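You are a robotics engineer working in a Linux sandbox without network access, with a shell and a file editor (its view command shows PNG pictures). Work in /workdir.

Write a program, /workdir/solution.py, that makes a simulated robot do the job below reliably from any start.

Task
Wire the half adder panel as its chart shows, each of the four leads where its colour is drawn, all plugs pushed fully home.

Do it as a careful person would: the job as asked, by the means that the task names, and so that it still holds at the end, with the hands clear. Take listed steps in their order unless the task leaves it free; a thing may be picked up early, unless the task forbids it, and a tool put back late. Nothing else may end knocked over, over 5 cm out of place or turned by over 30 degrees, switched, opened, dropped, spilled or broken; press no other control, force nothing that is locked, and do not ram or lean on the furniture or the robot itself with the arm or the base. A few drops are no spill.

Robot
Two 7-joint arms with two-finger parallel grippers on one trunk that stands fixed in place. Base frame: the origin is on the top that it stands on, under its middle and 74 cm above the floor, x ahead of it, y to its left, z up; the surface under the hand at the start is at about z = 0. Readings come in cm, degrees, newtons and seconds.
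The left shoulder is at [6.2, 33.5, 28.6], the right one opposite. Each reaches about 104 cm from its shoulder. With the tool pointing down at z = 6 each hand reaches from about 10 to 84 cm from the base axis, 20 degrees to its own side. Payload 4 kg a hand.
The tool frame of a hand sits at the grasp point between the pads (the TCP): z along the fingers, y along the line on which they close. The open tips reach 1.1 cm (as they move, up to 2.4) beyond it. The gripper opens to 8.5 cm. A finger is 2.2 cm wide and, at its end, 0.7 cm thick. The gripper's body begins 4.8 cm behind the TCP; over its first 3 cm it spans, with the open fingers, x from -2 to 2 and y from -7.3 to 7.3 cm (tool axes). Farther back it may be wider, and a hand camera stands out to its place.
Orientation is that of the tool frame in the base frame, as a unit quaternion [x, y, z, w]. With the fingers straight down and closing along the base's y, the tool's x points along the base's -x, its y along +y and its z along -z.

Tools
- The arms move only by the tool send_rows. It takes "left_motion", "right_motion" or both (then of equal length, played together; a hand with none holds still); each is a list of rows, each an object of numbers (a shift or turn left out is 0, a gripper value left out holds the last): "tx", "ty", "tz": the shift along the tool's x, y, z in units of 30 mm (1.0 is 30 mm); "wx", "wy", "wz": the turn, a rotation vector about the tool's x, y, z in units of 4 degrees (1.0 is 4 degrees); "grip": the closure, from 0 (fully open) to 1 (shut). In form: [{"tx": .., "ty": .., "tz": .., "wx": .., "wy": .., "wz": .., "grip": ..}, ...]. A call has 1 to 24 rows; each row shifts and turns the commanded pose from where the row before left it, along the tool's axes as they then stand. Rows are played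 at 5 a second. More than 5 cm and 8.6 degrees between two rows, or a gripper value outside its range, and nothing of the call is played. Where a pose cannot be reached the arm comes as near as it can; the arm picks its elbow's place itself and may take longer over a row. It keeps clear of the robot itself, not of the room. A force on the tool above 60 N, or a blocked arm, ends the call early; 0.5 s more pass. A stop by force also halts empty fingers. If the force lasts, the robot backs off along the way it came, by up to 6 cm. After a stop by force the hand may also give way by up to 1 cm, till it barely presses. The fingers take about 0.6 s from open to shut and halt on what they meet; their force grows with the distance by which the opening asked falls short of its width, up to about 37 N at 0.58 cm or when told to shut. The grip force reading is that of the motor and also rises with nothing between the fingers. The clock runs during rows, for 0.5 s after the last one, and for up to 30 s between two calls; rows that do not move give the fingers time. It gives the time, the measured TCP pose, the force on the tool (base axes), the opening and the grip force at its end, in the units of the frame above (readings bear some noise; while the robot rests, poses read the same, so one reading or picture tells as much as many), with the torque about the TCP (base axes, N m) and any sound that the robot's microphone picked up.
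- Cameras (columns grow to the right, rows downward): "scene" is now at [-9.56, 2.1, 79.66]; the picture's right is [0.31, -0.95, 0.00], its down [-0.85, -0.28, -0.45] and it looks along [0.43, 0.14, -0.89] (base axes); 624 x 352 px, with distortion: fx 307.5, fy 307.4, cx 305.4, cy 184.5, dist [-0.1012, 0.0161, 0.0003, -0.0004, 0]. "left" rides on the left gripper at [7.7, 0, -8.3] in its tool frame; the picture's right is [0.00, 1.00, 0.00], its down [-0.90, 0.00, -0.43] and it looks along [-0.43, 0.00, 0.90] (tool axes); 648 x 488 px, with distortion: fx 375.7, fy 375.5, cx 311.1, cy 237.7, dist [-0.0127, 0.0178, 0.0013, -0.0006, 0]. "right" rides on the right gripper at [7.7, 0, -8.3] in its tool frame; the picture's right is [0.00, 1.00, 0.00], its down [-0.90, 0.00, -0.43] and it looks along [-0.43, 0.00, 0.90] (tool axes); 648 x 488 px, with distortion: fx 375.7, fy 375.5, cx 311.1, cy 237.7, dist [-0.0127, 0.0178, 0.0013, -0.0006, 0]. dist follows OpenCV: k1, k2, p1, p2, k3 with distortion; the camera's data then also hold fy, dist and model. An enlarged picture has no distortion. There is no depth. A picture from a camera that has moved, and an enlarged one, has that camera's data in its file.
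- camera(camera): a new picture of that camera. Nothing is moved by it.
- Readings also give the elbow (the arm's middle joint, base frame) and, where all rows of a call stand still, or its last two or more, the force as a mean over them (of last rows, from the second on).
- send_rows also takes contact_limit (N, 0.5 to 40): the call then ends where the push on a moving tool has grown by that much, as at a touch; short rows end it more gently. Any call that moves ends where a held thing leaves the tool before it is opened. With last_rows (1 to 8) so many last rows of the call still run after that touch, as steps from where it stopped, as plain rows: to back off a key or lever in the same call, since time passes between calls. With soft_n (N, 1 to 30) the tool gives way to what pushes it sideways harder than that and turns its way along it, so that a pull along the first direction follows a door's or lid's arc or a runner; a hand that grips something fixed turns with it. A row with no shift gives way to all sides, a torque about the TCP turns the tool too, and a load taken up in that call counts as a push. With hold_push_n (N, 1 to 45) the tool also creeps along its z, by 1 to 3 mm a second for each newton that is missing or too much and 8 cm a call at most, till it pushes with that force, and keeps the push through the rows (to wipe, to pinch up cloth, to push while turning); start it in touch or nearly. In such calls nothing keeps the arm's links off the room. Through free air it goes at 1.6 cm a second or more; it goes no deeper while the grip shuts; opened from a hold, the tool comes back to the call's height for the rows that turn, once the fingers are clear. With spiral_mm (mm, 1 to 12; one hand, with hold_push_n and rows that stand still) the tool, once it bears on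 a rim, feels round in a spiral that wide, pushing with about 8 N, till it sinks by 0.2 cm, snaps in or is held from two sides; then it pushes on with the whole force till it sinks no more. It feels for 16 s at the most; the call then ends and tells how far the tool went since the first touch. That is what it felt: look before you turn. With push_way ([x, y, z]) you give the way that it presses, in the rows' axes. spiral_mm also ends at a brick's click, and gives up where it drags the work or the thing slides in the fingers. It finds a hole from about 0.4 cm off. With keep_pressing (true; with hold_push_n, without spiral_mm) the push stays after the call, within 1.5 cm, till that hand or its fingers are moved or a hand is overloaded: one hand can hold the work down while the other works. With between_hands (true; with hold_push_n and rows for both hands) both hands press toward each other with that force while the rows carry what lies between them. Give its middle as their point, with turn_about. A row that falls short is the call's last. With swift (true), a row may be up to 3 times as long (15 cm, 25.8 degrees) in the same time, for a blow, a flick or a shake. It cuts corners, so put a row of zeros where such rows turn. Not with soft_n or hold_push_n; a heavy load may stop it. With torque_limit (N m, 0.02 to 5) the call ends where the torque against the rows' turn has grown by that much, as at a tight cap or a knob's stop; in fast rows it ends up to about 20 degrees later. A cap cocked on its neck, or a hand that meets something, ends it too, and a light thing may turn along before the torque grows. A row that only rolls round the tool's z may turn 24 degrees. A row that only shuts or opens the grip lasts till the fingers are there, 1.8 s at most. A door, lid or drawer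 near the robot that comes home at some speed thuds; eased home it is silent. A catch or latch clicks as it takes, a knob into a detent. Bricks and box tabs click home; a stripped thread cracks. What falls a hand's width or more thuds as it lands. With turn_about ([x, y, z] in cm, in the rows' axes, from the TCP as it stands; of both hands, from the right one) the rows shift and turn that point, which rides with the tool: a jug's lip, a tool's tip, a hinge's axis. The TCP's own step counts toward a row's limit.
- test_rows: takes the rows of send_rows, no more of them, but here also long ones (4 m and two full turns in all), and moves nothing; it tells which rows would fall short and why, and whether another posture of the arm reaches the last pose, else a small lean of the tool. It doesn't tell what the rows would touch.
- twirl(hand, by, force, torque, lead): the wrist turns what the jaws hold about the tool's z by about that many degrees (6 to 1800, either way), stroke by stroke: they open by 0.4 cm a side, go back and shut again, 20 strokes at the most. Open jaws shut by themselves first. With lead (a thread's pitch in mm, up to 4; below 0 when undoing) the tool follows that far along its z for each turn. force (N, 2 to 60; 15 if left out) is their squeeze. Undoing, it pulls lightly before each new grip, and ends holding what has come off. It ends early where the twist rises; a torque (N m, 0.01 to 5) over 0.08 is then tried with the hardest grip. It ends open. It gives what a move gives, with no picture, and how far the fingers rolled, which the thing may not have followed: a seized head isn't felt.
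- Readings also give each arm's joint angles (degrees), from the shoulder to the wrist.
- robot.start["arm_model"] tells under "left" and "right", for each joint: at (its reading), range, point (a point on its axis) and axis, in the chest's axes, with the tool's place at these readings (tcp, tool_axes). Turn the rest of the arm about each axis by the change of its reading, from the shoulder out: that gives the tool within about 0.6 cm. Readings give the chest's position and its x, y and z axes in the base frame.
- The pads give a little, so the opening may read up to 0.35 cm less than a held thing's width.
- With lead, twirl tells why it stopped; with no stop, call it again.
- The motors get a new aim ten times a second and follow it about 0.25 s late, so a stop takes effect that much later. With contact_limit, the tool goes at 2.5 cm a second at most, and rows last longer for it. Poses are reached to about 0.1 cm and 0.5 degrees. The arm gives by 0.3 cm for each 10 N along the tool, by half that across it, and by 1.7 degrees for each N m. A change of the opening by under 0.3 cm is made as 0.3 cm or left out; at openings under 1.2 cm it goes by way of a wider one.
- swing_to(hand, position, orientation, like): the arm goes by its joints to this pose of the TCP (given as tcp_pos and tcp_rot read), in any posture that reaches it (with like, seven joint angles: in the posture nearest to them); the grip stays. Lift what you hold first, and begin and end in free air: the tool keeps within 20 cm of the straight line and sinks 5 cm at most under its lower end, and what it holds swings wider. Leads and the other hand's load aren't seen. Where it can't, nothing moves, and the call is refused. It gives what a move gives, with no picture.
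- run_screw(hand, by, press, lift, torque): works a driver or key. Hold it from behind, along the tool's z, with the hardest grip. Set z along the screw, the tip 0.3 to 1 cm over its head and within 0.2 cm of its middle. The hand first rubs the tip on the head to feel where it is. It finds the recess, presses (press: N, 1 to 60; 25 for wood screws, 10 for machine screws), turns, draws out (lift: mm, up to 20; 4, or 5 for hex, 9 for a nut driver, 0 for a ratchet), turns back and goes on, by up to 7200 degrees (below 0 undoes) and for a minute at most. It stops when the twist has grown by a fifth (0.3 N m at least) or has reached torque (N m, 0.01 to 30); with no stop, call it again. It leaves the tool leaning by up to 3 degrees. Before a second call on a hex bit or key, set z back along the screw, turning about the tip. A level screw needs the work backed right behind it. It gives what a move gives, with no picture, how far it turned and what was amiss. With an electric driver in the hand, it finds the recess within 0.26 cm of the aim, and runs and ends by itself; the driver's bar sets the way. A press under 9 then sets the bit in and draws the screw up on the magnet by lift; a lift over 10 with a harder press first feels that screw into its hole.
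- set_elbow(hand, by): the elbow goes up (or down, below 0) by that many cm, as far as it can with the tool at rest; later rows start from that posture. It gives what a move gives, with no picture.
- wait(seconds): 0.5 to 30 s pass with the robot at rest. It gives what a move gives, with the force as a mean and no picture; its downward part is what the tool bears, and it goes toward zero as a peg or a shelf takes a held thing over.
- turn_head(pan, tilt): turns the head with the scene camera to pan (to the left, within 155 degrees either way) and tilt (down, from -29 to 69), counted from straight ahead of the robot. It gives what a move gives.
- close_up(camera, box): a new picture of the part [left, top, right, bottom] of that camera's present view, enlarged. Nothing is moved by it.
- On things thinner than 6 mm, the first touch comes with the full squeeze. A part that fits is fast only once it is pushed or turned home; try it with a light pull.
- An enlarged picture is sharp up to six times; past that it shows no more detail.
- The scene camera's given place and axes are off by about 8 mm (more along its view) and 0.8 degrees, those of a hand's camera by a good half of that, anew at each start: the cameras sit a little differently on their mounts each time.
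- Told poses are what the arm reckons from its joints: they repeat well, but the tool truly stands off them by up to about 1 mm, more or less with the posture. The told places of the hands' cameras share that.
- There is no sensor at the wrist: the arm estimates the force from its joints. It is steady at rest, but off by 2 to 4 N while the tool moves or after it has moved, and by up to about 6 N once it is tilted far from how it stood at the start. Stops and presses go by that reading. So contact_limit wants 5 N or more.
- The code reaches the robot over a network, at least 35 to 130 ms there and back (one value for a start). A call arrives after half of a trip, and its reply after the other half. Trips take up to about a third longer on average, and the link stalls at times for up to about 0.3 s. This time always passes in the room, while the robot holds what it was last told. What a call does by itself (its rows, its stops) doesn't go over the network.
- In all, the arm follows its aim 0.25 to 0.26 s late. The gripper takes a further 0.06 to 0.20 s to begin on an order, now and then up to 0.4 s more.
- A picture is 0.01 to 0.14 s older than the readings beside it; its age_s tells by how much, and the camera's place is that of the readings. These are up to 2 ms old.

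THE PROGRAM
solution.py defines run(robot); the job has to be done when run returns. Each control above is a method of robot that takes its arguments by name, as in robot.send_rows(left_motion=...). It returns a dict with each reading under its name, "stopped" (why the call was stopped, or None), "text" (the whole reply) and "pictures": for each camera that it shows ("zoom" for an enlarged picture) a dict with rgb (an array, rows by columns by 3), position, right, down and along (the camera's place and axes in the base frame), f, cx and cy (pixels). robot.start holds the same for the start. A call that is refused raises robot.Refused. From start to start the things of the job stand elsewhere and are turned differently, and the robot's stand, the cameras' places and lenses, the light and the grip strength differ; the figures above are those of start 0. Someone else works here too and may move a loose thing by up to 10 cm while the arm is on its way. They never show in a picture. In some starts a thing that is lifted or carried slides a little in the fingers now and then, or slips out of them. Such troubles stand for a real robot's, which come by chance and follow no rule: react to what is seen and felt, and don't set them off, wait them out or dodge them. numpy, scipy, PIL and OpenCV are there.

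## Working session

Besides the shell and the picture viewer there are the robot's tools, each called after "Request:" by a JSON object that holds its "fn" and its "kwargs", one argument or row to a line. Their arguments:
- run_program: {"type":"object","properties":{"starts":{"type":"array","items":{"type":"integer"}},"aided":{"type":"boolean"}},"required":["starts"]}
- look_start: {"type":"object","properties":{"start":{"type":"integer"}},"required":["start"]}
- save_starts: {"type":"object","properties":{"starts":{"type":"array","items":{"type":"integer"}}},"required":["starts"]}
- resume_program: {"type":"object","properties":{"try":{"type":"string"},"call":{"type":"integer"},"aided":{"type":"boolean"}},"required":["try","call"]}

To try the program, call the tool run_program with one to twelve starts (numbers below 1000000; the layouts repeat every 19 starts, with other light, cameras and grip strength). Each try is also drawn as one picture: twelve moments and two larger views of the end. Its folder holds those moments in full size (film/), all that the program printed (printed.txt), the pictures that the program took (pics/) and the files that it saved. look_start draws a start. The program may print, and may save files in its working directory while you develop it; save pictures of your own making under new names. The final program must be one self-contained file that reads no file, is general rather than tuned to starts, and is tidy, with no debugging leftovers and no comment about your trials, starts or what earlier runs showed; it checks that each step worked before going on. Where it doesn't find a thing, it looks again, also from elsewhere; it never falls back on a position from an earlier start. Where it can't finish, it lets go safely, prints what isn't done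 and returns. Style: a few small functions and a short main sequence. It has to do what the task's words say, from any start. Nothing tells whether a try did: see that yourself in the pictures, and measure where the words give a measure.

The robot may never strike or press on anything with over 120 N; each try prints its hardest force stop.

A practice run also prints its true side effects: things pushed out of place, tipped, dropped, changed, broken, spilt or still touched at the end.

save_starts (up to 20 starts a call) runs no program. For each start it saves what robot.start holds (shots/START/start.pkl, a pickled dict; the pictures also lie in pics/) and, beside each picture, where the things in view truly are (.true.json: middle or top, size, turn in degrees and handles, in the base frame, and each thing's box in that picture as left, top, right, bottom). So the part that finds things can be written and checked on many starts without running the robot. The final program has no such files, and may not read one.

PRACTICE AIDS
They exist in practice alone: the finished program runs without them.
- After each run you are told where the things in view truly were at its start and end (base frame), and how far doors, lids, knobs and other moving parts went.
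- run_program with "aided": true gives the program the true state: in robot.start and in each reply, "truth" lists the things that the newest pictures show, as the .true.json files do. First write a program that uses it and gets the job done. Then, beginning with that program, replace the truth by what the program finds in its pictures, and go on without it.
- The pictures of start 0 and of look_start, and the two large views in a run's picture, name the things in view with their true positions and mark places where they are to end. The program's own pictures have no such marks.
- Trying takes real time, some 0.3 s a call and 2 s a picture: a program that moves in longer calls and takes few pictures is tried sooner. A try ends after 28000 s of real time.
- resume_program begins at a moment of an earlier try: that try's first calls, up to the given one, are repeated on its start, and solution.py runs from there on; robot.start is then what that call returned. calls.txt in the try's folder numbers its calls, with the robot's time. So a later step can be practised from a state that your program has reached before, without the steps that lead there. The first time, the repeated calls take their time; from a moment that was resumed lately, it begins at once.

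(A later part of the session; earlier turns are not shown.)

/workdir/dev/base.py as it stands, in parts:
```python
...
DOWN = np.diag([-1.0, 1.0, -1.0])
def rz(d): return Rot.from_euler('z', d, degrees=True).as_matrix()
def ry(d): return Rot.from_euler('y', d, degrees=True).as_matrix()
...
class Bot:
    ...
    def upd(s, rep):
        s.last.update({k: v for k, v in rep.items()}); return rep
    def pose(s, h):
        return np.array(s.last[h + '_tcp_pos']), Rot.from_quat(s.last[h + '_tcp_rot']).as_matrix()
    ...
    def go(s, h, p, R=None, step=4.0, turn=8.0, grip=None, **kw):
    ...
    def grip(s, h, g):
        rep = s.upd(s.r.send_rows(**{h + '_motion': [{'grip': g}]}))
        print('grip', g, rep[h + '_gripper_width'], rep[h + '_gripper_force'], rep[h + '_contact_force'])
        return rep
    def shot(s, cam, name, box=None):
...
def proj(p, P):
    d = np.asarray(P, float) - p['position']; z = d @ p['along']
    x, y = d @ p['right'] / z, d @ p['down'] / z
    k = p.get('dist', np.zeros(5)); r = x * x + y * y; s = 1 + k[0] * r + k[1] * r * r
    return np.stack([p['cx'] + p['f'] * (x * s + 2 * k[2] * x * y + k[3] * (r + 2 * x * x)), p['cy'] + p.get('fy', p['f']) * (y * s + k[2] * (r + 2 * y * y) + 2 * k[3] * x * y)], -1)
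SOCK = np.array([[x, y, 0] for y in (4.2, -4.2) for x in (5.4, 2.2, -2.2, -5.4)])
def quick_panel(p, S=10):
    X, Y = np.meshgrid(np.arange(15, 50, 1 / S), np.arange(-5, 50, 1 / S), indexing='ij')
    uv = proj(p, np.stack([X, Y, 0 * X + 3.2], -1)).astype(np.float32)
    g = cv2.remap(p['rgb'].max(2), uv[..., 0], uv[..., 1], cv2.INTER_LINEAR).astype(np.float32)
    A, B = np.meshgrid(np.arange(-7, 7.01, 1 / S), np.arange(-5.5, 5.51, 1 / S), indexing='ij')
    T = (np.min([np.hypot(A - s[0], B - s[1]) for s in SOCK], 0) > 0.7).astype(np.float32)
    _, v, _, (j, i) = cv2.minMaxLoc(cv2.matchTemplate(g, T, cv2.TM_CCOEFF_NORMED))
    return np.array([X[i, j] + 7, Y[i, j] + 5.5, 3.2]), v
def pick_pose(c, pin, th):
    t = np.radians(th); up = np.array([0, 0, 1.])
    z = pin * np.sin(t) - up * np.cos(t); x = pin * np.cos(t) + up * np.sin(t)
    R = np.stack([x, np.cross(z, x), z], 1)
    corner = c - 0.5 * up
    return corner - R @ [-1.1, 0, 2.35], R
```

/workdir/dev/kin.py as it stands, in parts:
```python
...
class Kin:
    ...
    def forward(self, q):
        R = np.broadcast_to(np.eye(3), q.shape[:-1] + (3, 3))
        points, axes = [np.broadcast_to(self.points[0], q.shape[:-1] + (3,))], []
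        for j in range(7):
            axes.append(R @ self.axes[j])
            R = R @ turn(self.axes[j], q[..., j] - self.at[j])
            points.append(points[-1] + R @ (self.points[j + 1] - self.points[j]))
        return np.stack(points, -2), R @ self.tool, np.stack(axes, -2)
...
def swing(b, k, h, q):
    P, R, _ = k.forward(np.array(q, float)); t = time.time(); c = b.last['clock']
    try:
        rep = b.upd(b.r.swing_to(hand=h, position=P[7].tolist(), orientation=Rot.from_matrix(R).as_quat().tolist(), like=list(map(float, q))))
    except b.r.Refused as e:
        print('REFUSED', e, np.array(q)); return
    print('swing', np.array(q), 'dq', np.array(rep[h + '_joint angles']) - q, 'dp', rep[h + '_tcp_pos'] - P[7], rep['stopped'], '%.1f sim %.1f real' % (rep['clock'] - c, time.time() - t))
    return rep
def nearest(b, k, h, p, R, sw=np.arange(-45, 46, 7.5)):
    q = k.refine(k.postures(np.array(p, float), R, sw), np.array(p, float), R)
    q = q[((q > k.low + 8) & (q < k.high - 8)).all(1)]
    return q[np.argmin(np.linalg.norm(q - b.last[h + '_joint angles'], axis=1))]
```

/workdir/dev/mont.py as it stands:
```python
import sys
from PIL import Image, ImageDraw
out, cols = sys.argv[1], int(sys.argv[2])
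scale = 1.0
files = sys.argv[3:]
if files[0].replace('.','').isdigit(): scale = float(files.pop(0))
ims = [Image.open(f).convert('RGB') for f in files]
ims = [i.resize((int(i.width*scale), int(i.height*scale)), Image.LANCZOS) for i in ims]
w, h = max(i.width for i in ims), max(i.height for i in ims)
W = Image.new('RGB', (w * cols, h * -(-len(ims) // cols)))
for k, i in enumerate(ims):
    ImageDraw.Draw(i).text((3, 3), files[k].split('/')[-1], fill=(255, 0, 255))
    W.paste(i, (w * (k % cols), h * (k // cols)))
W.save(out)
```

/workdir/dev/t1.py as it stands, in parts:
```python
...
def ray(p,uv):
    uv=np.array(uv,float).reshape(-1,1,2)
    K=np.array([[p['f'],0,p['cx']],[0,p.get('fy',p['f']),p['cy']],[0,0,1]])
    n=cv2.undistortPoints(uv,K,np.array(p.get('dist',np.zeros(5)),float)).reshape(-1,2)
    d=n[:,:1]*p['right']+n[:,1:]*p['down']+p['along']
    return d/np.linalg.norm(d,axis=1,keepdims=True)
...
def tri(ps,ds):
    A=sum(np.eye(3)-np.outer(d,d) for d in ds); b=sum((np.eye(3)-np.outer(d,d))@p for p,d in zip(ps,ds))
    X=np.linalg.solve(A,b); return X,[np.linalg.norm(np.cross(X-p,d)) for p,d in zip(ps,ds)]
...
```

```bash
cd /workdir/runs/006_start1; grep -v -e ^left_ -e ^right_ -e ^shot -e ^chest printed.txt | head -20 | cut -c1-220; python3 /workdir/dev/mont.py /workdir/pics/m.png 4 0.7 c?.png m0.png m1.png
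cat > /workdir/dev/t5.py <<'EOF'
import sys; sys.path.insert(0,'/workdir/dev')
from base import *
from scipy.optimize import least_squares
from scipy.ndimage import map_coordinates
pics=[pickle.load(open(f'c{i}.pkl','rb')) for i in range(6)]
obs=[]
for p in pics:
    c,v=quick_panel(p); g=p['rgb'].max(2).astype(float); o=[]
    for s in c+SOCK:
        for it in range(3):
            a=np.linspace(0,2*np.pi,48,endpoint=False); d=np.stack([np.cos(a),np.sin(a),0*a],-1); r=np.linspace(0.45,1.0,40)
            uv=proj(p,s+d[:,None]*r[:,None]); I=map_coordinates(g,[uv[...,1],uv[...,0]],order=1)
            lo,hi=np.percentile(I,[10,85]); e=0.45+0.55*np.clip((hi-I)/(hi-lo),0,1).mean(1)
            f=least_squares(lambda x:d[:,:2]@x[:2]+x[2]-e,[0,0,0.7],loss='cauchy',f_scale=0.02)
            s=s+[*f.x[:2],0]
        o.append(proj(p,s))
    obs.append(o); print(c,v,f.x)
def fixed(p,x):
    T=Rot.from_quat(p['state']['right_tcp_rot']).as_matrix(); D=Rot.from_rotvec(T@np.radians(x[3:6])).as_matrix()
    return dict(p,position=p['position']+T@x[:3],right=D@p['right'],down=D@p['down'],along=D@p['along'])
def res(x,ids):
    S=(SOCK*x[10:12].tolist().__add__([1]))@rz(x[9]).T+x[6:9]
    return np.concatenate([(proj(fixed(pics[i],x),S)-obs[i]).ravel() for i in ids]+[x[:3]/0.5*.5,x[3:6]/0.5*.5])
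for ids in ([0,1,2,3,4,5],[0,1,2,5],[0,2,4]):
    f=least_squares(res,[0]*6+[32,13,3.3,0,1,1],args=(ids,)); print(np.round(f.x,3).tolist(),np.sqrt((f.fun[:-6]**2).reshape(len(ids),-1).mean(1)))
p=pics[0];T=Rot.from_quat(p['state']['right_tcp_rot']).as_matrix();print(T.T@(p['position']-p['state']['right_tcp_pos']),T.T@p['along'])
EOF
python3 /workdir/dev/t5.py
```

```text
swing [ 22  -5   5  75   1  66 160] dq [ 1.2 -0.1  0.9  0.2  0.5 -0.2 -0.4] dp [ 0.01 -0.01 -0.02] None 2.9 sim 1.7 real
clock: 2.9
head pan, tilt: [7.9, 61.6]
swing [ 38.96  57.16 -17.45  48.14  -4.5   92.25 129.69] dq [ 0.64 -0.26  1.55  0.16 -1.1  -0.15  0.71] dp [ 0.01  0.05 -0.05] None 2.6 sim 1.9 real
swing [ 50.99  49.67 -18.95  57.26  11.88  84.73 163.07] dq [-0.39 -0.07 -0.85  0.44  0.72 -0.43 -0.57] dp [-0.    0.01 -0.02] None 2.6 sim 2.4 real
swing [  77.73   66.09   32.12   29.03  166.6  -108.46   39.6 ] dq [ 0.17  0.01  0.48  0.07 -0.4  -0.04  0.1 ] dp [-0.05  0.01 -0.02] None 11.7 sim 10.3 real
swing [ 74.49  37.21  23.31  80.16 164.8  -65.68 100.78] dq [-0.09  0.09 -0.11 -0.06  0.   -0.12  0.22] dp [-0.01 -0.05 -0.02] None 4.0 sim 3.4 real
swing [ 73.92  27.91  29.88 101.38 147.21 -46.99  62.88] dq [ 1.58  0.19  2.32  0.42 -1.61 -0.21  1.52] dp [-0.05 -0.01 -0.03] None 2.7 sim 2.1 real
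swing [ 88.11  44.58  53.08  79.55 144.22 -73.43  -3.05] dq [-0.61 -0.58 -1.78 -0.05  1.38  0.63 -1.15] dp [-0.    0.01  0.04] None 4.3 sim 3.4 real
still [87.5, 43.9, 51.3, 79.5, 145.6, -72.7, -4.1] [8.09, -3.5, 58.49]
still [87.5, 43.9, 51.3, 79.5, 145.6, -72.7, -4.1] [8.09, -3.5, 58.49]
loop [87.4, 43.9, 51.1, 79.6, 145.7, -72.6, -4.2] [8.12, -3.5, 58.6]
loop [87.4, 43.8, 51.0, 79.5, 145.8, -72.6, -4.3] [8.1, -3.61, 58.6]
swing [ 71.11  31.29   0.08 124.32 125.4   26.57  28.39] dq [ 0.49 -0.09  0.92 -0.02  1.1  -0.77 -0.89] dp [0.01 0.03 0.03] None 5.8 sim 5.5 real
[13.39, -12.49, 64.6]
go right [34.03 13.99  7.97] err [ 0.03 -0.01 -0.03] 0.26 deg F [1.4, 3.1, 2.2] w 8.52 None clock 48.4 1.7s []
[67.1, 41.2, -5.5, 125.6, 136.3, 36.6, 17.1] [17.31, -7.7, 60.3]
go right [33.94 13.97 14.07] err [-0.06 -0.03  0.07] 0.36 deg F [2.9, 2.9, -0.7] w 8.52 None clock 49.7 1.4s []
[70.8, 31.1, -0.4, 124.2, 124.4, 26.5, 29.2] [13.71, -12.61, 64.6]
go right [34.02 13.99  7.91] err [ 0.02 -0.01 -0.09] 0.32 deg F [1.1, 2.2, 2.1] w 8.52 None clock 51.1 1.4s []
[32.3 13.3  3.2] 0.8531064987182617 [0.   0.   0.73]
[32.1 13.1  3.2] 0.847108006477356 [0.   0.   0.73]
[32.1 12.8  3.2] 0.8448288440704346 [0.   0.   0.73]
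[32.3 12.7  3.2] 0.8098222613334656 [0.   0.   0.73]
[32.1 12.9  3.2] 0.8366089463233948 [0.   0.   0.73]
[32.2 13.2  3.2] 0.853136420249939 [0.   0.   0.73]
[-0.079, -0.066, 0.097, 0.5, -0.106, 0.377, 32.388, 12.974, 3.338, 0.058, 0.97, 0.97] [0.13 0.39 0.28 0.08 0.34 0.23]
[-0.106, -0.158, 0.212, 0.39, -0.084, 0.088, 32.374, 12.957, 3.344, 0.299, 0.965, 0.965] [0.07 0.33 0.12 0.22]
[0.005, -0.06, -0.127, 0.483, -0.114, 0.432, 32.387, 12.966, 3.335, 0.007, 0.98, 0.98] [0.05 0.28 0.29]
[ 7.72 -0.09 -8.28] [-0.43  0.    0.9 ]
```

View /workdir/pics/m.png

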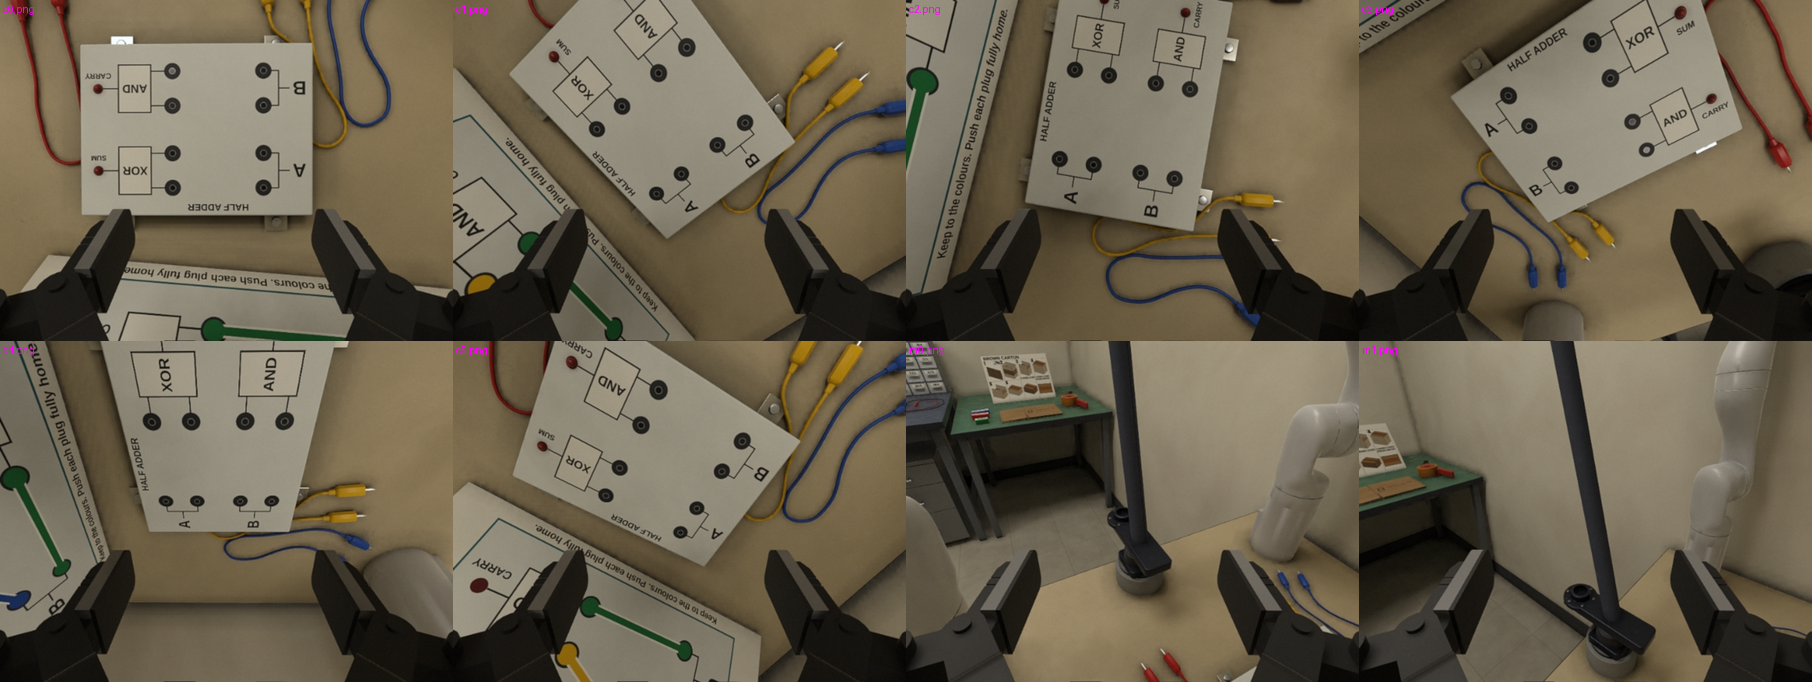

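```bash
cd /workdir; cat > dev/t6.py <<'EOF'
import sys; sys.path.insert(0,'/workdir/dev')
from base import *
from scipy.optimize import least_squares
from scipy.ndimage import map_coordinates
def discs(p):
    c,v=quick_panel(p); g=p['rgb'].max(2).astype(float); o=[]
    for s in c+SOCK+[0,0,0.15]:
        for it in range(3):
            a=np.linspace(0,2*np.pi,48,endpoint=False); d=np.stack([np.cos(a),np.sin(a),0*a],-1); r=np.linspace(0.45,1.0,40)
            uv=proj(p,s+d[:,None]*r[:,None]); I=map_coordinates(g,[uv[...,1],uv[...,0]],order=1)
            lo,hi=np.percentile(I,[10,85]); e=0.45+0.55*np.clip((hi-I)/(hi-lo+1e-9),0,1).mean(1)
            f=least_squares(lambda x:d[:,:2]@x[:2]+x[2]-e,[0,0,0.7],loss='cauchy',f_scale=0.02)
            s=s+[*f.x[:2],0]
        o.append([*s[:2],f.x[2]])
    return np.array(o),v
def show(n,p):
    o,v=discs(p)
    if v>0.6: print(n,'%.2f'%v,-np.diff(o[:4,0]),-np.diff(o[4:,0]),o[:4,1]-o[4:,1],o[:,:2].mean(0),o[:,2].mean().round(3))
for i in range(6): show(f'c{i}',pickle.load(open(f'runs/006_start1/c{i}.pkl','rb')))
for n in ('a0','a3'): show(n,pickle.load(open(f'runs/003_start0/{n}.pkl','rb')))
for s in range(19):
    P=pickle.load(open(f'shots/{s}/start.pkl','rb'))['pictures']
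    for c in ('left','right','scene'): show(f'{s}{c}',P[c])
EOF
python3 dev/t6.py
```

```text
c0 0.85 [3.13 4.3  3.13] [3.11 4.29 3.12] [8.19 8.19 8.19 8.2 ] [32.3  13.28] 0.726
c1 0.85 [3.1  4.28 3.12] [3.1  4.27 3.12] [8.16 8.17 8.19 8.19] [32.06 13.09] 0.723
c2 0.84 [3.11 4.28 3.13] [3.11 4.29 3.13] [8.18 8.19 8.2  8.21] [32.07 12.83] 0.726
c3 0.81 [3.12 4.28 3.11] [3.12 4.3  3.12] [8.16 8.17 8.17 8.17] [32.33 12.65] 0.725
c4 0.84 [3.1  4.28 3.12] [3.1  4.29 3.12] [8.14 8.15 8.16 8.17] [32.1  12.86] 0.719
c5 0.85 [3.11 4.28 3.12] [3.1  4.27 3.11] [8.18 8.19 8.19 8.19] [32.15 13.22] 0.723
a0 0.90 [3.21 4.41 3.2 ] [3.2  4.41 3.2 ] [8.42 8.41 8.4  8.39] [32.42 13.35] 0.737
a3 0.89 [3.19 4.37 3.17] [3.19 4.37 3.17] [8.38 8.37 8.35 8.34] [32.44 13.35] 0.739
0right 0.63 [3.18 4.37 3.18] [3.18 4.38 3.18] [8.37 8.36 8.36 8.35] [32.54 13.3 ] 0.733
0scene 0.88 [3.23 4.44 3.21] [3.19 4.46 3.21] [8.45 8.44 8.42 8.4 ] [32.65 12.65] 0.716
1left 0.89 [3.19 4.4  3.2 ] [3.17 4.39 3.19] [8.38 8.39 8.4  8.41] [31.98 13.57] 0.749
1right 0.92 [3.16 4.35 3.16] [3.16 4.34 3.16] [8.33 8.33 8.33 8.33] [32.31 13.14] 0.727
1scene 0.88 [3.15 4.37 3.18] [3.2  4.33 3.21] [8.38 8.38 8.37 8.38] [32.13 13.95] 0.724
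2left 0.77 [3.25 4.49 3.27] [3.25 4.48 3.26] [8.57 8.57 8.57 8.57] [31.42 27.22] 0.756
2right 0.82 [3.19 4.38 3.12] [3.18 4.39 3.18] [8.36 8.36 8.35 8.2 ] [32.51 27.57] 0.726
2scene 0.82 [3.25 4.39 3.31] [3.2  4.46 3.23] [8.56 8.55 8.7  8.77] [32.5  27.37] 0.703
3left 0.91 [3.18 4.37 3.18] [3.18 4.37 3.17] [8.32 8.33 8.32 8.32] [32.79 13.08] 0.721
3scene 0.88 [3.12 4.35 3.18] [3.17 4.33 3.17] [8.3  8.31 8.32 8.32] [31.94 14.17] 0.705
4scene 0.88 [3.15 4.35 3.18] [3.18 4.33 3.19] [8.3  8.36 8.35 8.34] [32.34 14.63] 0.709
5left 0.91 [3.16 4.34 3.16] [3.16 4.34 3.16] [8.29 8.29 8.29 8.29] [32.25 13.27] 0.728
5right 0.89 [3.23 4.44 3.23] [3.23 4.44 3.22] [8.49 8.5  8.5  8.49] [32.24 13.01] 0.725
5scene 0.86 [3.28 4.41 3.23] [3.24 4.43 3.22] [8.51 8.5  8.46 8.48] [34.68 13.15] 0.706
6right 0.91 [3.17 4.35 3.17] [3.18 4.35 3.16] [8.33 8.32 8.32 8.32] [33.23 12.97] 0.729
6scene 0.85 [3.15 4.29 3.09] [3.11 4.28 3.08] [8.15 8.13 8.15 8.18] [31.6  11.95] 0.705
7right 0.62 [3.18 4.36 3.17] [3.18 4.36 3.17] [8.34 8.34 8.33 8.33] [32.22 12.37] 0.719
7scene 0.87 [3.24 4.41 3.22] [3.19 4.48 3.18] [8.52 8.51 8.51 8.52] [31.3  13.55] 0.709
8scene 0.88 [3.21 4.39 3.22] [3.2  4.41 3.22] [8.46 8.41 8.42 8.45] [23.06 13.66] 0.71
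9right 0.66 [3.18 4.39 3.19] [3.19 4.4  3.2 ] [8.35 8.36 8.36 8.37] [32.38 12.96] 0.744
9scene 0.88 [3.15 4.33 3.16] [3.13 4.32 3.2 ] [8.42 8.36 8.31 8.37] [32.21 13.07] 0.707
10scene 0.87 [3.24 4.43 3.22] [3.25 4.4  3.24] [8.42 8.42 8.38 8.38] [34.48 12.27] 0.715
11right 0.90 [3.16 4.34 3.15] [3.16 4.33 3.15] [8.29 8.29 8.29 8.29] [32.64 12.92] 0.729
11scene 0.87 [3.17 4.36 3.17] [3.16 4.36 3.14] [8.36 8.38 8.35 8.34] [32.81 13.14] 0.705
12right 0.89 [3.18 4.38 3.19] [3.18 4.38 3.19] [8.36 8.37 8.37 8.37] [32.73 12.95] 0.748
12scene 0.87 [3.13 4.32 3.13] [3.1  4.34 3.11] [8.26 8.27 8.27 8.27] [32.18 13.51] 0.705
13right 0.91 [3.22 4.43 3.22] [3.22 4.43 3.22] [8.5  8.5  8.5  8.49] [32.68 13.73] 0.724
13scene 0.89 [3.19 4.35 3.22] [3.17 4.37 3.19] [8.37 8.35 8.38 8.36] [31.04 13.41] 0.714
14scene 0.89 [3.25 4.47 3.23] [3.24 4.46 3.22] [8.47 8.46 8.45 8.44] [33.88 13.18] 0.729
15left 0.77 [3.3  4.53 3.29] [3.31 4.55 3.3 ] [8.71 8.72 8.72 8.71] [33.04 21.99] 0.761
15scene 0.85 [3.27 4.46 3.27] [3.25 4.5  3.24] [8.52 8.51 8.57 8.53] [32.83 22.19] 0.709
16scene 0.87 [3.17 4.3  3.17] [3.13 4.35 3.14] [8.31 8.29 8.32 8.29] [32.32 12.67] 0.715
17scene 0.86 [3.17 4.34 3.2 ] [3.15 4.37 3.18] [8.32 8.29 8.28 8.26] [34.12 13.04] 0.712
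18scene 0.85 [3.23 4.39 3.22] [3.18 4.45 3.19] [8.47 8.5  8.5  8.5 ] [26.85 34.1 ] 0.705
```

```bash
cd /workdir/runs/006_start1; sed -i 's/S=(SOCK\*x.*@rz/S=SOCK@rz/' /workdir/dev/t5.py; python3 /workdir/dev/t5.py | tail -4
cd /workdir; cat dev/base.py dev/kin.py > solution.py; cat >> solution.py <<'EOF'
def truthplugs(b, col):
    T = b.r.camera(camera='scene')['truth']
    T = [t for t in T if t['name'] == col + ' banana plug']
    print([(t['centre'], t['yaw'], t['tilt']) for t in T])
    return T
def do(b, k, h, t, sock, az, name, th=45, mode='steps'):
    a = np.radians(t['yaw'] - 90); ph = np.radians(90 - t['tilt']); pin = np.array([np.cos(a), np.sin(a), 0])
    c = np.array(t['centre']) - 0.9 * pin
    p, R = pick_pose(c, pin, th)
    b.grip(h, 0.72)
    swing(b, k, h, nearest(b, k, h, p + [0, 0, 14], R))
    b.go(h, p + [0, 0, 1], R)
    b.go(h, p - [0, 0, 0.02], R)
    b.grip(h, 1.0)
    q, Q = b.pose(h)
    face = Q.T @ (c + 2.0 * pin - q); ax = Q.T @ pin
    b.go(h, p + [0, 0, 10], R)
    pic = b.shot(h, name + 'c')
    q, Q = b.pose(h)
    u = proj(pic, q + Q @ face); box = [u[0] - 81, u[1] - 60, u[0] + 81, u[1] + 62]
    lean = np.array([np.cos(np.radians(az)), np.sin(np.radians(az)), 0]); up = np.array([0, 0, 1.]); tt = np.radians(th)
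    R2 = rz(az + 180) @ ry(th - 90) @ DOWN
    p2 = sock - R2 @ face
    rep = b.go(h, p2 + [0, 0, 9], R2); print(rep[h + '_joint angles'])
    b.go(h, p2 + [0, 0, 2.5], R2)
    b.go(h, p2 + [0, 0, 1.7], R2)
    b.shot(h, name + 'e', box)
    if mode == 'steps':
        for i in range(8):
            b.go(h, p2 + [0, 0, 1.3 - 0.3 * i], R2, step=0.2)
            rep = b.upd(b.r.wait(seconds=0.5)); print(rep[h + '_mean force'], rep[h + '_moment'], [l for l in rep['text'].split('\n') if 'sound' in l or 'click' in l])
            b.shot(h, name + f'f{i}', box)
            if rep[h + '_mean force'][2] > 35: break
    else:
        rep = b.upd(b.r.send_rows(**{h + '_motion': [{}] * 3}, hold_push_n=25, spiral_mm=4, push_way=[float(v) for v in -R2[2]]))
        print(rep['text'], 'home', p2)
    b.shot(h, name + 'g', box)
    b.grip(h, 0.74)
    q, Q = b.pose(h)
    b.go(h, q + 2.5 * lean + 1.0 * up, R2)
    b.shot(h, name + 'h')
    b.go(h, q + 6 * lean + 14 * up, R2)
    swing(b, k, h, nearest(b, k, h, [36, 5, 25], rz(20) @ ry(25) @ DOWN))
    b.shot(h, name + 'i')
def run(robot):
    b = Bot(robot); K = {h: Kin(robot.start, h) for h in ('left', 'right')}
    swing(b, K['left'], 'left', [22, -5, 5, 75, 1, 66, 160])
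    c = np.array([32.39, 12.97, 3.35])
    do(b, K['right'], 'right', truthplugs(b, 'red')[0], c + SOCK[4], -120, 'r1')
    truthplugs(b, 'red')
    do(b, K['right'], 'right', truthplugs(b, 'green')[0], c + SOCK[7], -120, 'r2', mode='spiral')
EOF
```

```text
[0.136, -0.068, -0.597, 0.499, -0.111, 0.367, 32.394, 12.967, 3.339, 0.066, 1.0, 1.0] [0.13 0.41 0.27 0.08 0.33 0.25]
[0.147, -0.154, -0.601, 0.413, -0.093, 0.076, 32.382, 12.949, 3.343, 0.316, 1.0, 1.0] [0.06 0.35 0.12 0.25]
[0.146, -0.061, -0.587, 0.482, -0.112, 0.427, 32.391, 12.962, 3.335, 0.011, 1.0, 1.0] [0.04 0.27 0.29]
[ 7.72 -0.09 -8.28] [-0.43  0.    0.9 ]
```

Request:
{"fn": "run_program", "kwargs": {
  "starts": [1],
  "aided": true
}}

```text
start 1: the program ran to its end; ended at 85 s after 65 calls; force stops 0; side effects: none; picture: runs/007_start1/film.png
truly, at the start (base frame, cm): red patch lead middle [28.5, -3.7, 0.3]; red banana plug middle [17.6, -3.6, 0.6], turned -80.0 degrees; red banana plug middle [18.3, -7.5, 0.6], turned -80.0 degrees; yellow patch lead middle [27.1, 22.8, 0.3]; yellow banana plug middle [17.1, 21.9, 0.6], turned -84.0 degrees; yellow banana plug middle [17.5, 18.0, 0.6], turned -84.0 degrees; blue patch lead middle [24.7, 27.3, 0.3]; blue banana plug middle [15.7, 30.2, 0.6], turned -120.0 degrees; blue banana plug middle [13.7, 26.8, 0.6], turned -120.0 degrees; green patch lead middle [40.6, -18.8, 0.3]; green banana plug middle [29.9, -16.7, 0.6], turned -90.0 degrees; green banana plug middle [29.8, -20.7, 0.6], turned -90.0 degrees; half adder chart middle [56.5, 15.4, 13.3], turned -95.0 degrees; iron core middle [43.5, -29.0, 3.5], turned -85.0 degrees; blue coil middle [27.0, -30.4, 2.3], turned -95.0 degrees; thumb nut middle [35.5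, -33.0, 0.8], turned 90.0 degrees
truly, at the end (base frame, cm): red patch lead middle [39.8, 2.8, 3.3]; red banana plug middle [37.9, 8.8, 4.5], turned -30.0 degrees; red banana plug middle [27.0, -3.0, 0.6], turned -75.0 degrees; yellow patch lead middle [27.1, 22.8, 0.3]; yellow banana plug middle [17.1, 21.9, 0.6], turned -84.0 degrees; yellow banana plug middle [17.5, 18.0, 0.6], turned -84.0 degrees; blue patch lead middle [24.7, 27.3, 0.3]; blue banana plug middle [15.7, 30.2, 0.6], turned -120.0 degrees; blue banana plug middle [13.7, 26.8, 0.6], turned -120.0 degrees; green patch lead middle [35.0, 4.5, 3.4]; green banana plug middle [25.5, 11.1, 4.1], turned -54.0 degrees; green banana plug middle [30.3, -9.6, 0.7], turned -23.0 degrees; half adder chart middle [56.5, 15.4, 13.3], turned -95.0 degrees; iron core middle [43.5, -29.0, 3.5], turned -85.0 degrees; blue coil middle [27.0, -30.4, 2.3], turned -95.0 degrees; thumb nut middle [35.5, -33.0, 0.8], turned 90.0 degrees
-13.14  89.44 166.61] dq [-2.31  0.14 -3.86 -0.08  1.54 -0.44 -2.11] dp [-0.02  0.01  0.03] None 2.3 sim 1.6 real
go right [ 31.7  -16.67   3.5 ] err [ 0.02  0.03 -0.04] 0.31 deg F [-0.6, 0.9, -0.4] w 2.23 None clock 52.3 1.0s []
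go right [ 31.64 -16.75   2.54] err [-0.04 -0.05  0.02] 0.67 deg F [0.9, 0.5, -1.5] w 2.23 None clock 53.3 0.8s []
grip 1.0 1.25 28.6 [0.5, 0.5, -1.3]
go right [ 31.69 -16.62  12.61] err [0.01 0.08 0.07] 0.27 deg F [0.7, 0.4, -0.3] w 1.25 None clock 55.6 2.4s []
shot r2c (488, 648, 3) f 375.7 1.0s
go right [26.16  7.06 15.21] err [ 0.14 -0.06 -0.04] 0.31 deg F [1.3, 1.1, 2.5] w 1.25 None clock 59.4 6.3s []
[79.7, 22.1, 17.4, 145.2, 4.1, -31.4, 169.2]
go right [26.14  7.14 14.25] err [0.12 0.02 5.5 ] 0.33 deg F [1.7, 1.7, 1.9] w 1.25 None clock 60.4 2.5s []
go right [26.19  7.23 13.84] err [0.17 0.11 5.89] 0.33 deg F [1.9, 1.6, 1.3] w 1.25 None clock 61.1 1.9s []
shot r2e (488, 648, 3) f 1500.1 0.9s
clock: 73.8
left_tcp_pos: [51.56, 19.65, 59.01]
left_tcp_rot: [-0.025, 0.927, -0.111, 0.357]
left_contact_force: [1.7, 0.8, 1.2]
left_mean force: [1.67, 0.79, 1.14]
left_moment: [-0.19, 0.57, -0.08]
left_gripper_width: 8.52
left_gripper_force: 0.0
left_joint angles: [23.3, -5.0, 5.8, 74.9, 1.7, 66.2, 159.6]
left_elbow: [2.91, 34.91, 70.5]
right_tcp_pos: [26.21, 7.26, 13.26]
right_tcp_rot: [-0.461, 0.802, 0.19, 0.33]
right_contact_force: [1.6, 1.7, 1.3]
right_mean force: [0.95, 1.77, 0.24]
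right_moment: [-0.32, 0.37, -0.1]
right_gripper_width: 1.25
right_gripper_force: 29.0
right_joint angles: [73.0, 26.2, 8.7, 145.3, -1.7, -35.7, 174.9]
right_elbow: [12.0, -15.32, 66.29]
right hand out of reach, approached as far as the arm can: row 3 (row 3: joint 4, 7 at its end (1 is at the shoulder); short by 0.0 cm and 0.0 degrees)
right joints allow a turn about the tool's z of: [360.0, 0.0]
chest position: [0.0, 0.01, 28.58]
chest axes: [[1.0, 0.0, 0.0], [0.0, 1.0, 0.0], [0.0, 0.0, 1.0]]
head pan, tilt: [7.9, 61.6] home [26.02  7.12  6.25]
shot r2g (488, 648, 3) f 1500.1 1.0s
grip 0.74 2.23 0.0 [0.8, 2.1, 1.7]
go right [26.21  7.28 13.23] err [ 1.25  2.17 -1.  ] 0.33 deg F [1.0, 2.1, 1.4] w 2.23 None clock 76.1 1.3s []
shot r2h (488, 648, 3) f 375.7 0.9s
go right [24.29  3.97 22.47] err [ 1.08  1.89 -4.76] 0.42 deg F [1.7, 2.5, -0.3] w 2.23 None clock 78.3 1.8s []
swing [ 57.86  45.23  29.62  58.02 -26.32 105.76 166.84] dq [-2.06 -0.73 -5.12 -0.02  2.82 -1.06 -1.94] dp [-0.01 -0.03 -0.01] None 6.6 sim 4.6 real
shot r2i (488, 648, 3) f 375.7 1.0s
```

```bash
cd /workdir/runs/007_start1; grep -v -e ^left_ -e ^right_ -e ^shot -e ^chest printed.txt | head -36 | cut -c1-150; python3 /workdir/dev/mont.py /workdir/pics/m.png 5 0.55 r1e.png r1f?.png r1h.png r1i.png r2i.png
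```

```text
swing [ 22  -5   5  75   1  66 160] dq [ 1.3  0.1  0.8 -0.3  0.7  0.3 -0.4] dp [-0.   -0.05  0.09] None 2.9 sim 3.0 real
[([17.6, -3.6, 0.6], -80.0, 90), ([18.3, -7.5, 0.6], -80.0, 90)]
grip 0.72 2.35 0.0 [-0.2, 0.1, 0.2]
swing [ 29.5   41.86 -22.48  96.34 -13.34  80.   145.15] dq [-0.2   0.14 -0.42 -0.04  0.24  0.   -0.35] dp [-0.06 -0.01  0.  ] None 2.0 sim 0.9 real
go right [19.49 -3.21  3.49] err [ 0.13  0.08 -0.05] 0.32 deg F [-1.4, -0.1, 0.2] w 2.35 None clock 7.8 0.7s []
go right [19.24 -3.36  2.58] err [-0.12 -0.07  0.06] 0.30 deg F [-1.5, 1.0, 0.8] w 2.35 None clock 8.5 0.5s []
grip 1.0 1.25 28.9 [-1.0, 0.5, 0.1]
go right [19.46 -3.31 12.56] err [ 0.1  -0.02  0.02] 0.17 deg F [0.0, 1.2, -2.0] w 1.25 None clock 11.0 2.2s []
go right [36.77  7.07 15.12] err [-0.04  0.02  0.  ] 0.58 deg F [1.0, 3.1, 0.0] w 1.25 None clock 14.4 5.4s []
[50.1, 25.7, 5.0, 134.8, 26.4, -27.8, 165.1]
go right [36.79  7.05  8.57] err [-0.02  0.   -0.05] 0.58 deg F [1.4, 1.0, 1.4] w 1.25 None clock 15.4 1.7s []
go right [36.8   7.04  7.83] err [-0.01 -0.01  0.01] 0.41 deg F [1.8, 2.3, 1.9] w 1.25 None clock 16.2 1.5s []
go right [36.83  7.07  7.41] err [ 0.02  0.02 -0.01] 0.27 deg F [1.6, 2.5, 1.5] w 1.25 None clock 17.5 1.8s []
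[1.74, 2.61, 1.35] [-0.48, 0.39, -0.02] []
go right [36.89  7.1   7.21] err [0.08 0.05 0.09] 0.38 deg F [2.2, 2.3, 3.8] w 1.25 None clock 19.7 2.0s []
[2.34, 2.27, 4.12] [-0.4, 0.22, -0.05] []
go right [36.87  7.09  7.08] err [0.06 0.04 0.26] 0.40 deg F [2.9, 2.4, 7.4] w 1.25 None clock 22.1 1.8s []
[2.93, 2.5, 7.47] [-0.46, 0.37, -0.02] []
go right [36.85  7.06  6.65] err [0.04 0.01 0.13] 0.65 deg F [1.6, 2.4, 10.7] w 1.25 None clock 24.4 2.0s []
[1.71, 2.4, 10.76] [-0.26, 0.19, -0.12] []
go right [36.84  7.07  6.57] err [0.03 0.02 0.35] 0.38 deg F [1.7, 2.0, 14.4] w 1.25 None clock 27.0 2.1s []
[1.74, 1.88, 14.31] [-0.25, 0.06, -0.12] []
go right [36.84  7.11  6.12] err [0.03 0.06 0.2 ] 0.22 deg F [0.3, 2.2, 18.7] w 1.25 None clock 29.6 2.4s []
[0.27, 2.12, 18.46] [-0.24, 0.02, -0.13] []
go right [36.85  7.1   6.1 ] err [0.04 0.05 0.48] 0.75 deg F [-0.8, 0.8, 26.7] w 1.25 None clock 32.0 1.9s []
[-0.87, 0.79, 26.49] [-0.1, -0.09, -0.2] []
go right [36.89  7.13  5.83] err [0.08 0.08 0.51] 0.84 deg F [-2.6, -0.9, 35.0] w 1.25 None clock 34.5 1.8s []
[-2.52, -1.02, 35.08] [0.11, -0.1, -0.03] []
grip 0.74 2.69 4.9 [-1.1, 0.5, 32.9]
go right [35.82  5.02  5.84] err [ 0.12 -0.04 -0.87] 0.82 deg F [2.5, 2.0, 2.4] w 2.23 stopped in row 1 (right hand): the held thing left the tool; th
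go right [33.99  2.07 19.72] err [0.04 0.04 0.01] 0.42 deg F [1.6, 2.3, 0.8] w 2.23 None clock 40.5 0.9s []
swing [ 40.66  44.28  -9.97  56.92  -5.02 101.26 150.76] dq [ 0.34 -0.08  0.87  0.08 -0.58 -0.06  0.14] dp [-0.01  0.02 -0.03] None 7.0 sim 4.7 real
[([37.9, 8.8, 4.5], -30.0, 1), ([27.0, -3.0, 0.6], -75.0, 90)]
[([29.9, -16.7, 0.6], -90.0, 90), ([29.8, -20.7, 0.6], -90.0, 90)]
grip 0.72 2.23 0.1 [1.5, 1.7, -1.5]
swing [ 18.81  41.16   0.06  92.88 -13.14  89.44 166.61] dq [-2.31  0.14 -3.86 -0.08  1.54 -0.44 -2.11] dp [-0.02  0.01  0.03] None 2.3 sim 1.6 real
```

View /workdir/pics/m.png

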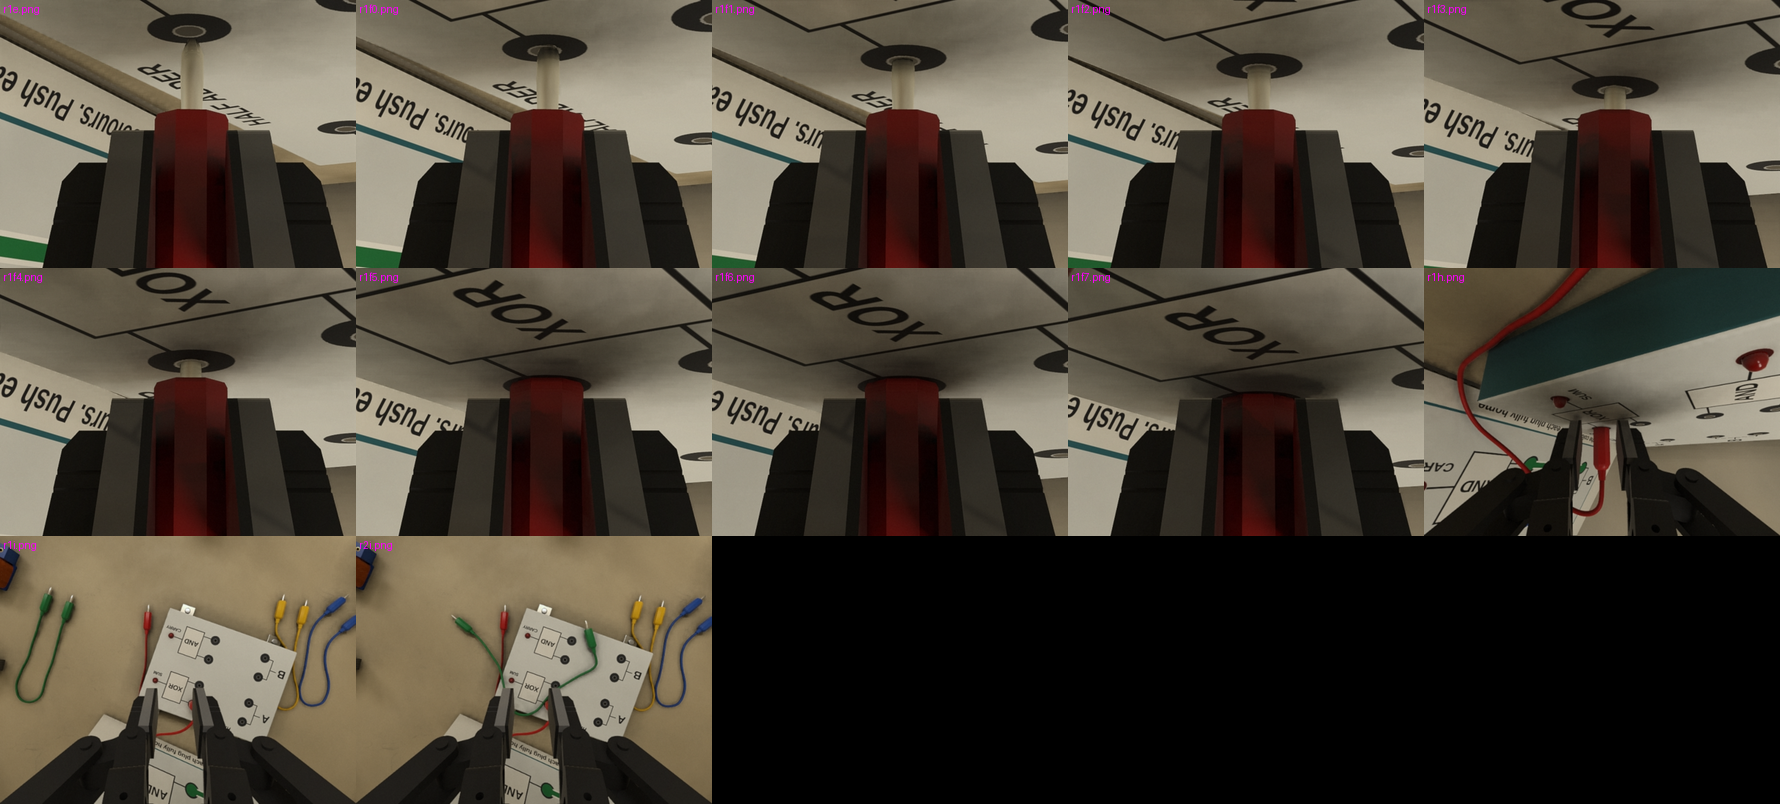

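```bash
cd /workdir; cat > dev/t7.py <<'EOF'
import sys, json; sys.path.insert(0,'/workdir/dev')
from base import *
from t1 import ray, onz, tri
exec(open('/workdir/dev/kin.py').read())
# wall from the blocked posture
st=pickle.load(open('shots/0/start.pkl','rb')); k=Kin(st,'left')
s=pickle.load(open('runs/003_start0/a7.pkl','rb'))['state']; print('blocked',s['left_joint angles']); print(k.forward(np.array(s['left_joint angles']))[0])
# table edge
for i in range(19):
    p=pickle.load(open(f'shots/{i}/start.pkl','rb'))['pictures']['left']
    X,Y=np.meshgrid(np.arange(30,50,.5),np.arange(38,70,.1),indexing='ij')
    uv=proj(p,np.stack([X,Y,0*X],-1)).astype(np.float32)
    g=cv2.remap(p['rgb'].max(2),uv[...,0],uv[...,1],cv2.INTER_LINEAR,borderValue=255); m=np.median(g,0); d=m[5:]-m[:-5]
    print(i,'%.1f'%(Y[0,np.argmin(d[:260])]+.25),end='; ')
print()
# mast
a,b=[pickle.load(open(f'runs/006_start1/m{i}.pkl','rb')) for i in (0,1)]
def plane(p,u): r=ray(p,np.array(u)/0.7); n=np.cross(*r); return n,n@p['position']
n1,d1=plane(a,[[1120-906,342-341],[1135-906,530-341]]); n2,d2=plane(b,[[1565-1359,342-341],[1610-1359,615-341]])
for z in (12,30,50,70): print(z,np.linalg.solve([n1[:2],n2[:2]],[d1-n1[2]*z,d2-n2[2]*z]))
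for u,v in (([1162,568],[1647,642]),([1118,514],[1580,592]),([1140,585],[1612,668])): print(tri([a['position'],b['position']],[ray(a,(np.array(u)-[906,341])/.7)[0],ray(b,(np.array(v)-[1359,341])/.7)[0]]))
# chart: orthophotos on the assumed plane
ims=[]
for i,c in ((13,'left'),(3,'left'),(18,'left'),(10,'scene'),(4,'scene'),(8,'right')):
    p=pickle.load(open(f'shots/{i}/start.pkl','rb'))['pictures'][c]
    t=[t for t in json.load(open(f'shots/{i}/pics/000_scene.true.json'))['things'] if 'chart' in t['name']][0]
    R=rz(t['yaw']+90); foot=np.array(t['centre'])*[1,1,0]-R[:,0]*19.3/2; sl=np.radians(62)
    S=12; A,B=np.meshgrid(np.arange(32,-2,-1/S),np.arange(23,-23,-1/S),indexing='ij')
    uv=proj(p,foot+A[...,None]*(R@[np.cos(sl),0,np.sin(sl)])+B[...,None]*R[:,1]).astype(np.float32)
    im=cv2.remap(p['rgb'],uv[...,0],uv[...,1],cv2.INTER_LINEAR)
    for v in range(0,31,5): cv2.line(im,(0,(32-v)*S),(999,(32-v)*S),(0,200,200),1)
    for v in range(-20,21,5): cv2.line(im,((23-v)*S,0),((23-v)*S,999),(0,200,200),1)
    ims.append(im)
cv2.imwrite('pics/m.png',np.vstack([np.hstack(ims[:3]),np.hstack(ims[3:])])[...,::-1])
EOF
python3 dev/t7.py
```

```text
blocked [52.2, 30.0, 93.8, 112.9, -38.1, 98.4, -175.8]
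[[ 6.    32.98  15.75 ]
 [ 6.419 33.309 28.58 ]
 [13.376 25.39  46.798]
 [20.199 16.666 64.703]
 [32.547 32.073 57.99 ]
 [38.644 40.1   54.751]
 [35.699 33.082 39.83 ]
 [33.197 27.139 27.178]]
0 43.4; 1 43.9; 2 58.0; 3 43.2; 4 43.7; 5 43.2; 6 43.3; 7 43.6; 8 44.1; 9 43.2; 10 43.4; 11 43.3; 12 43.3; 13 43.5; 14 43.0; 15 52.9; 16 42.7; 17 43.4; 18 63.5; 
12 [-0.001 -0.556]
30 [-4.6   -0.099]
50 [-9.709  0.408]
70 [-14.819   0.916]
(array([6.707, 1.143, 9.316]), [np.float64(0.24372435178296123), np.float64(0.24372435178295898)])
(array([-6.625, -1.033, 13.348]), [np.float64(0.24850677758137543), np.float64(0.24850677758137593)])
(array([ 1.082,  0.023, -1.574]), [np.float64(0.4861456373412675), np.float64(0.4861456373412662)])
```

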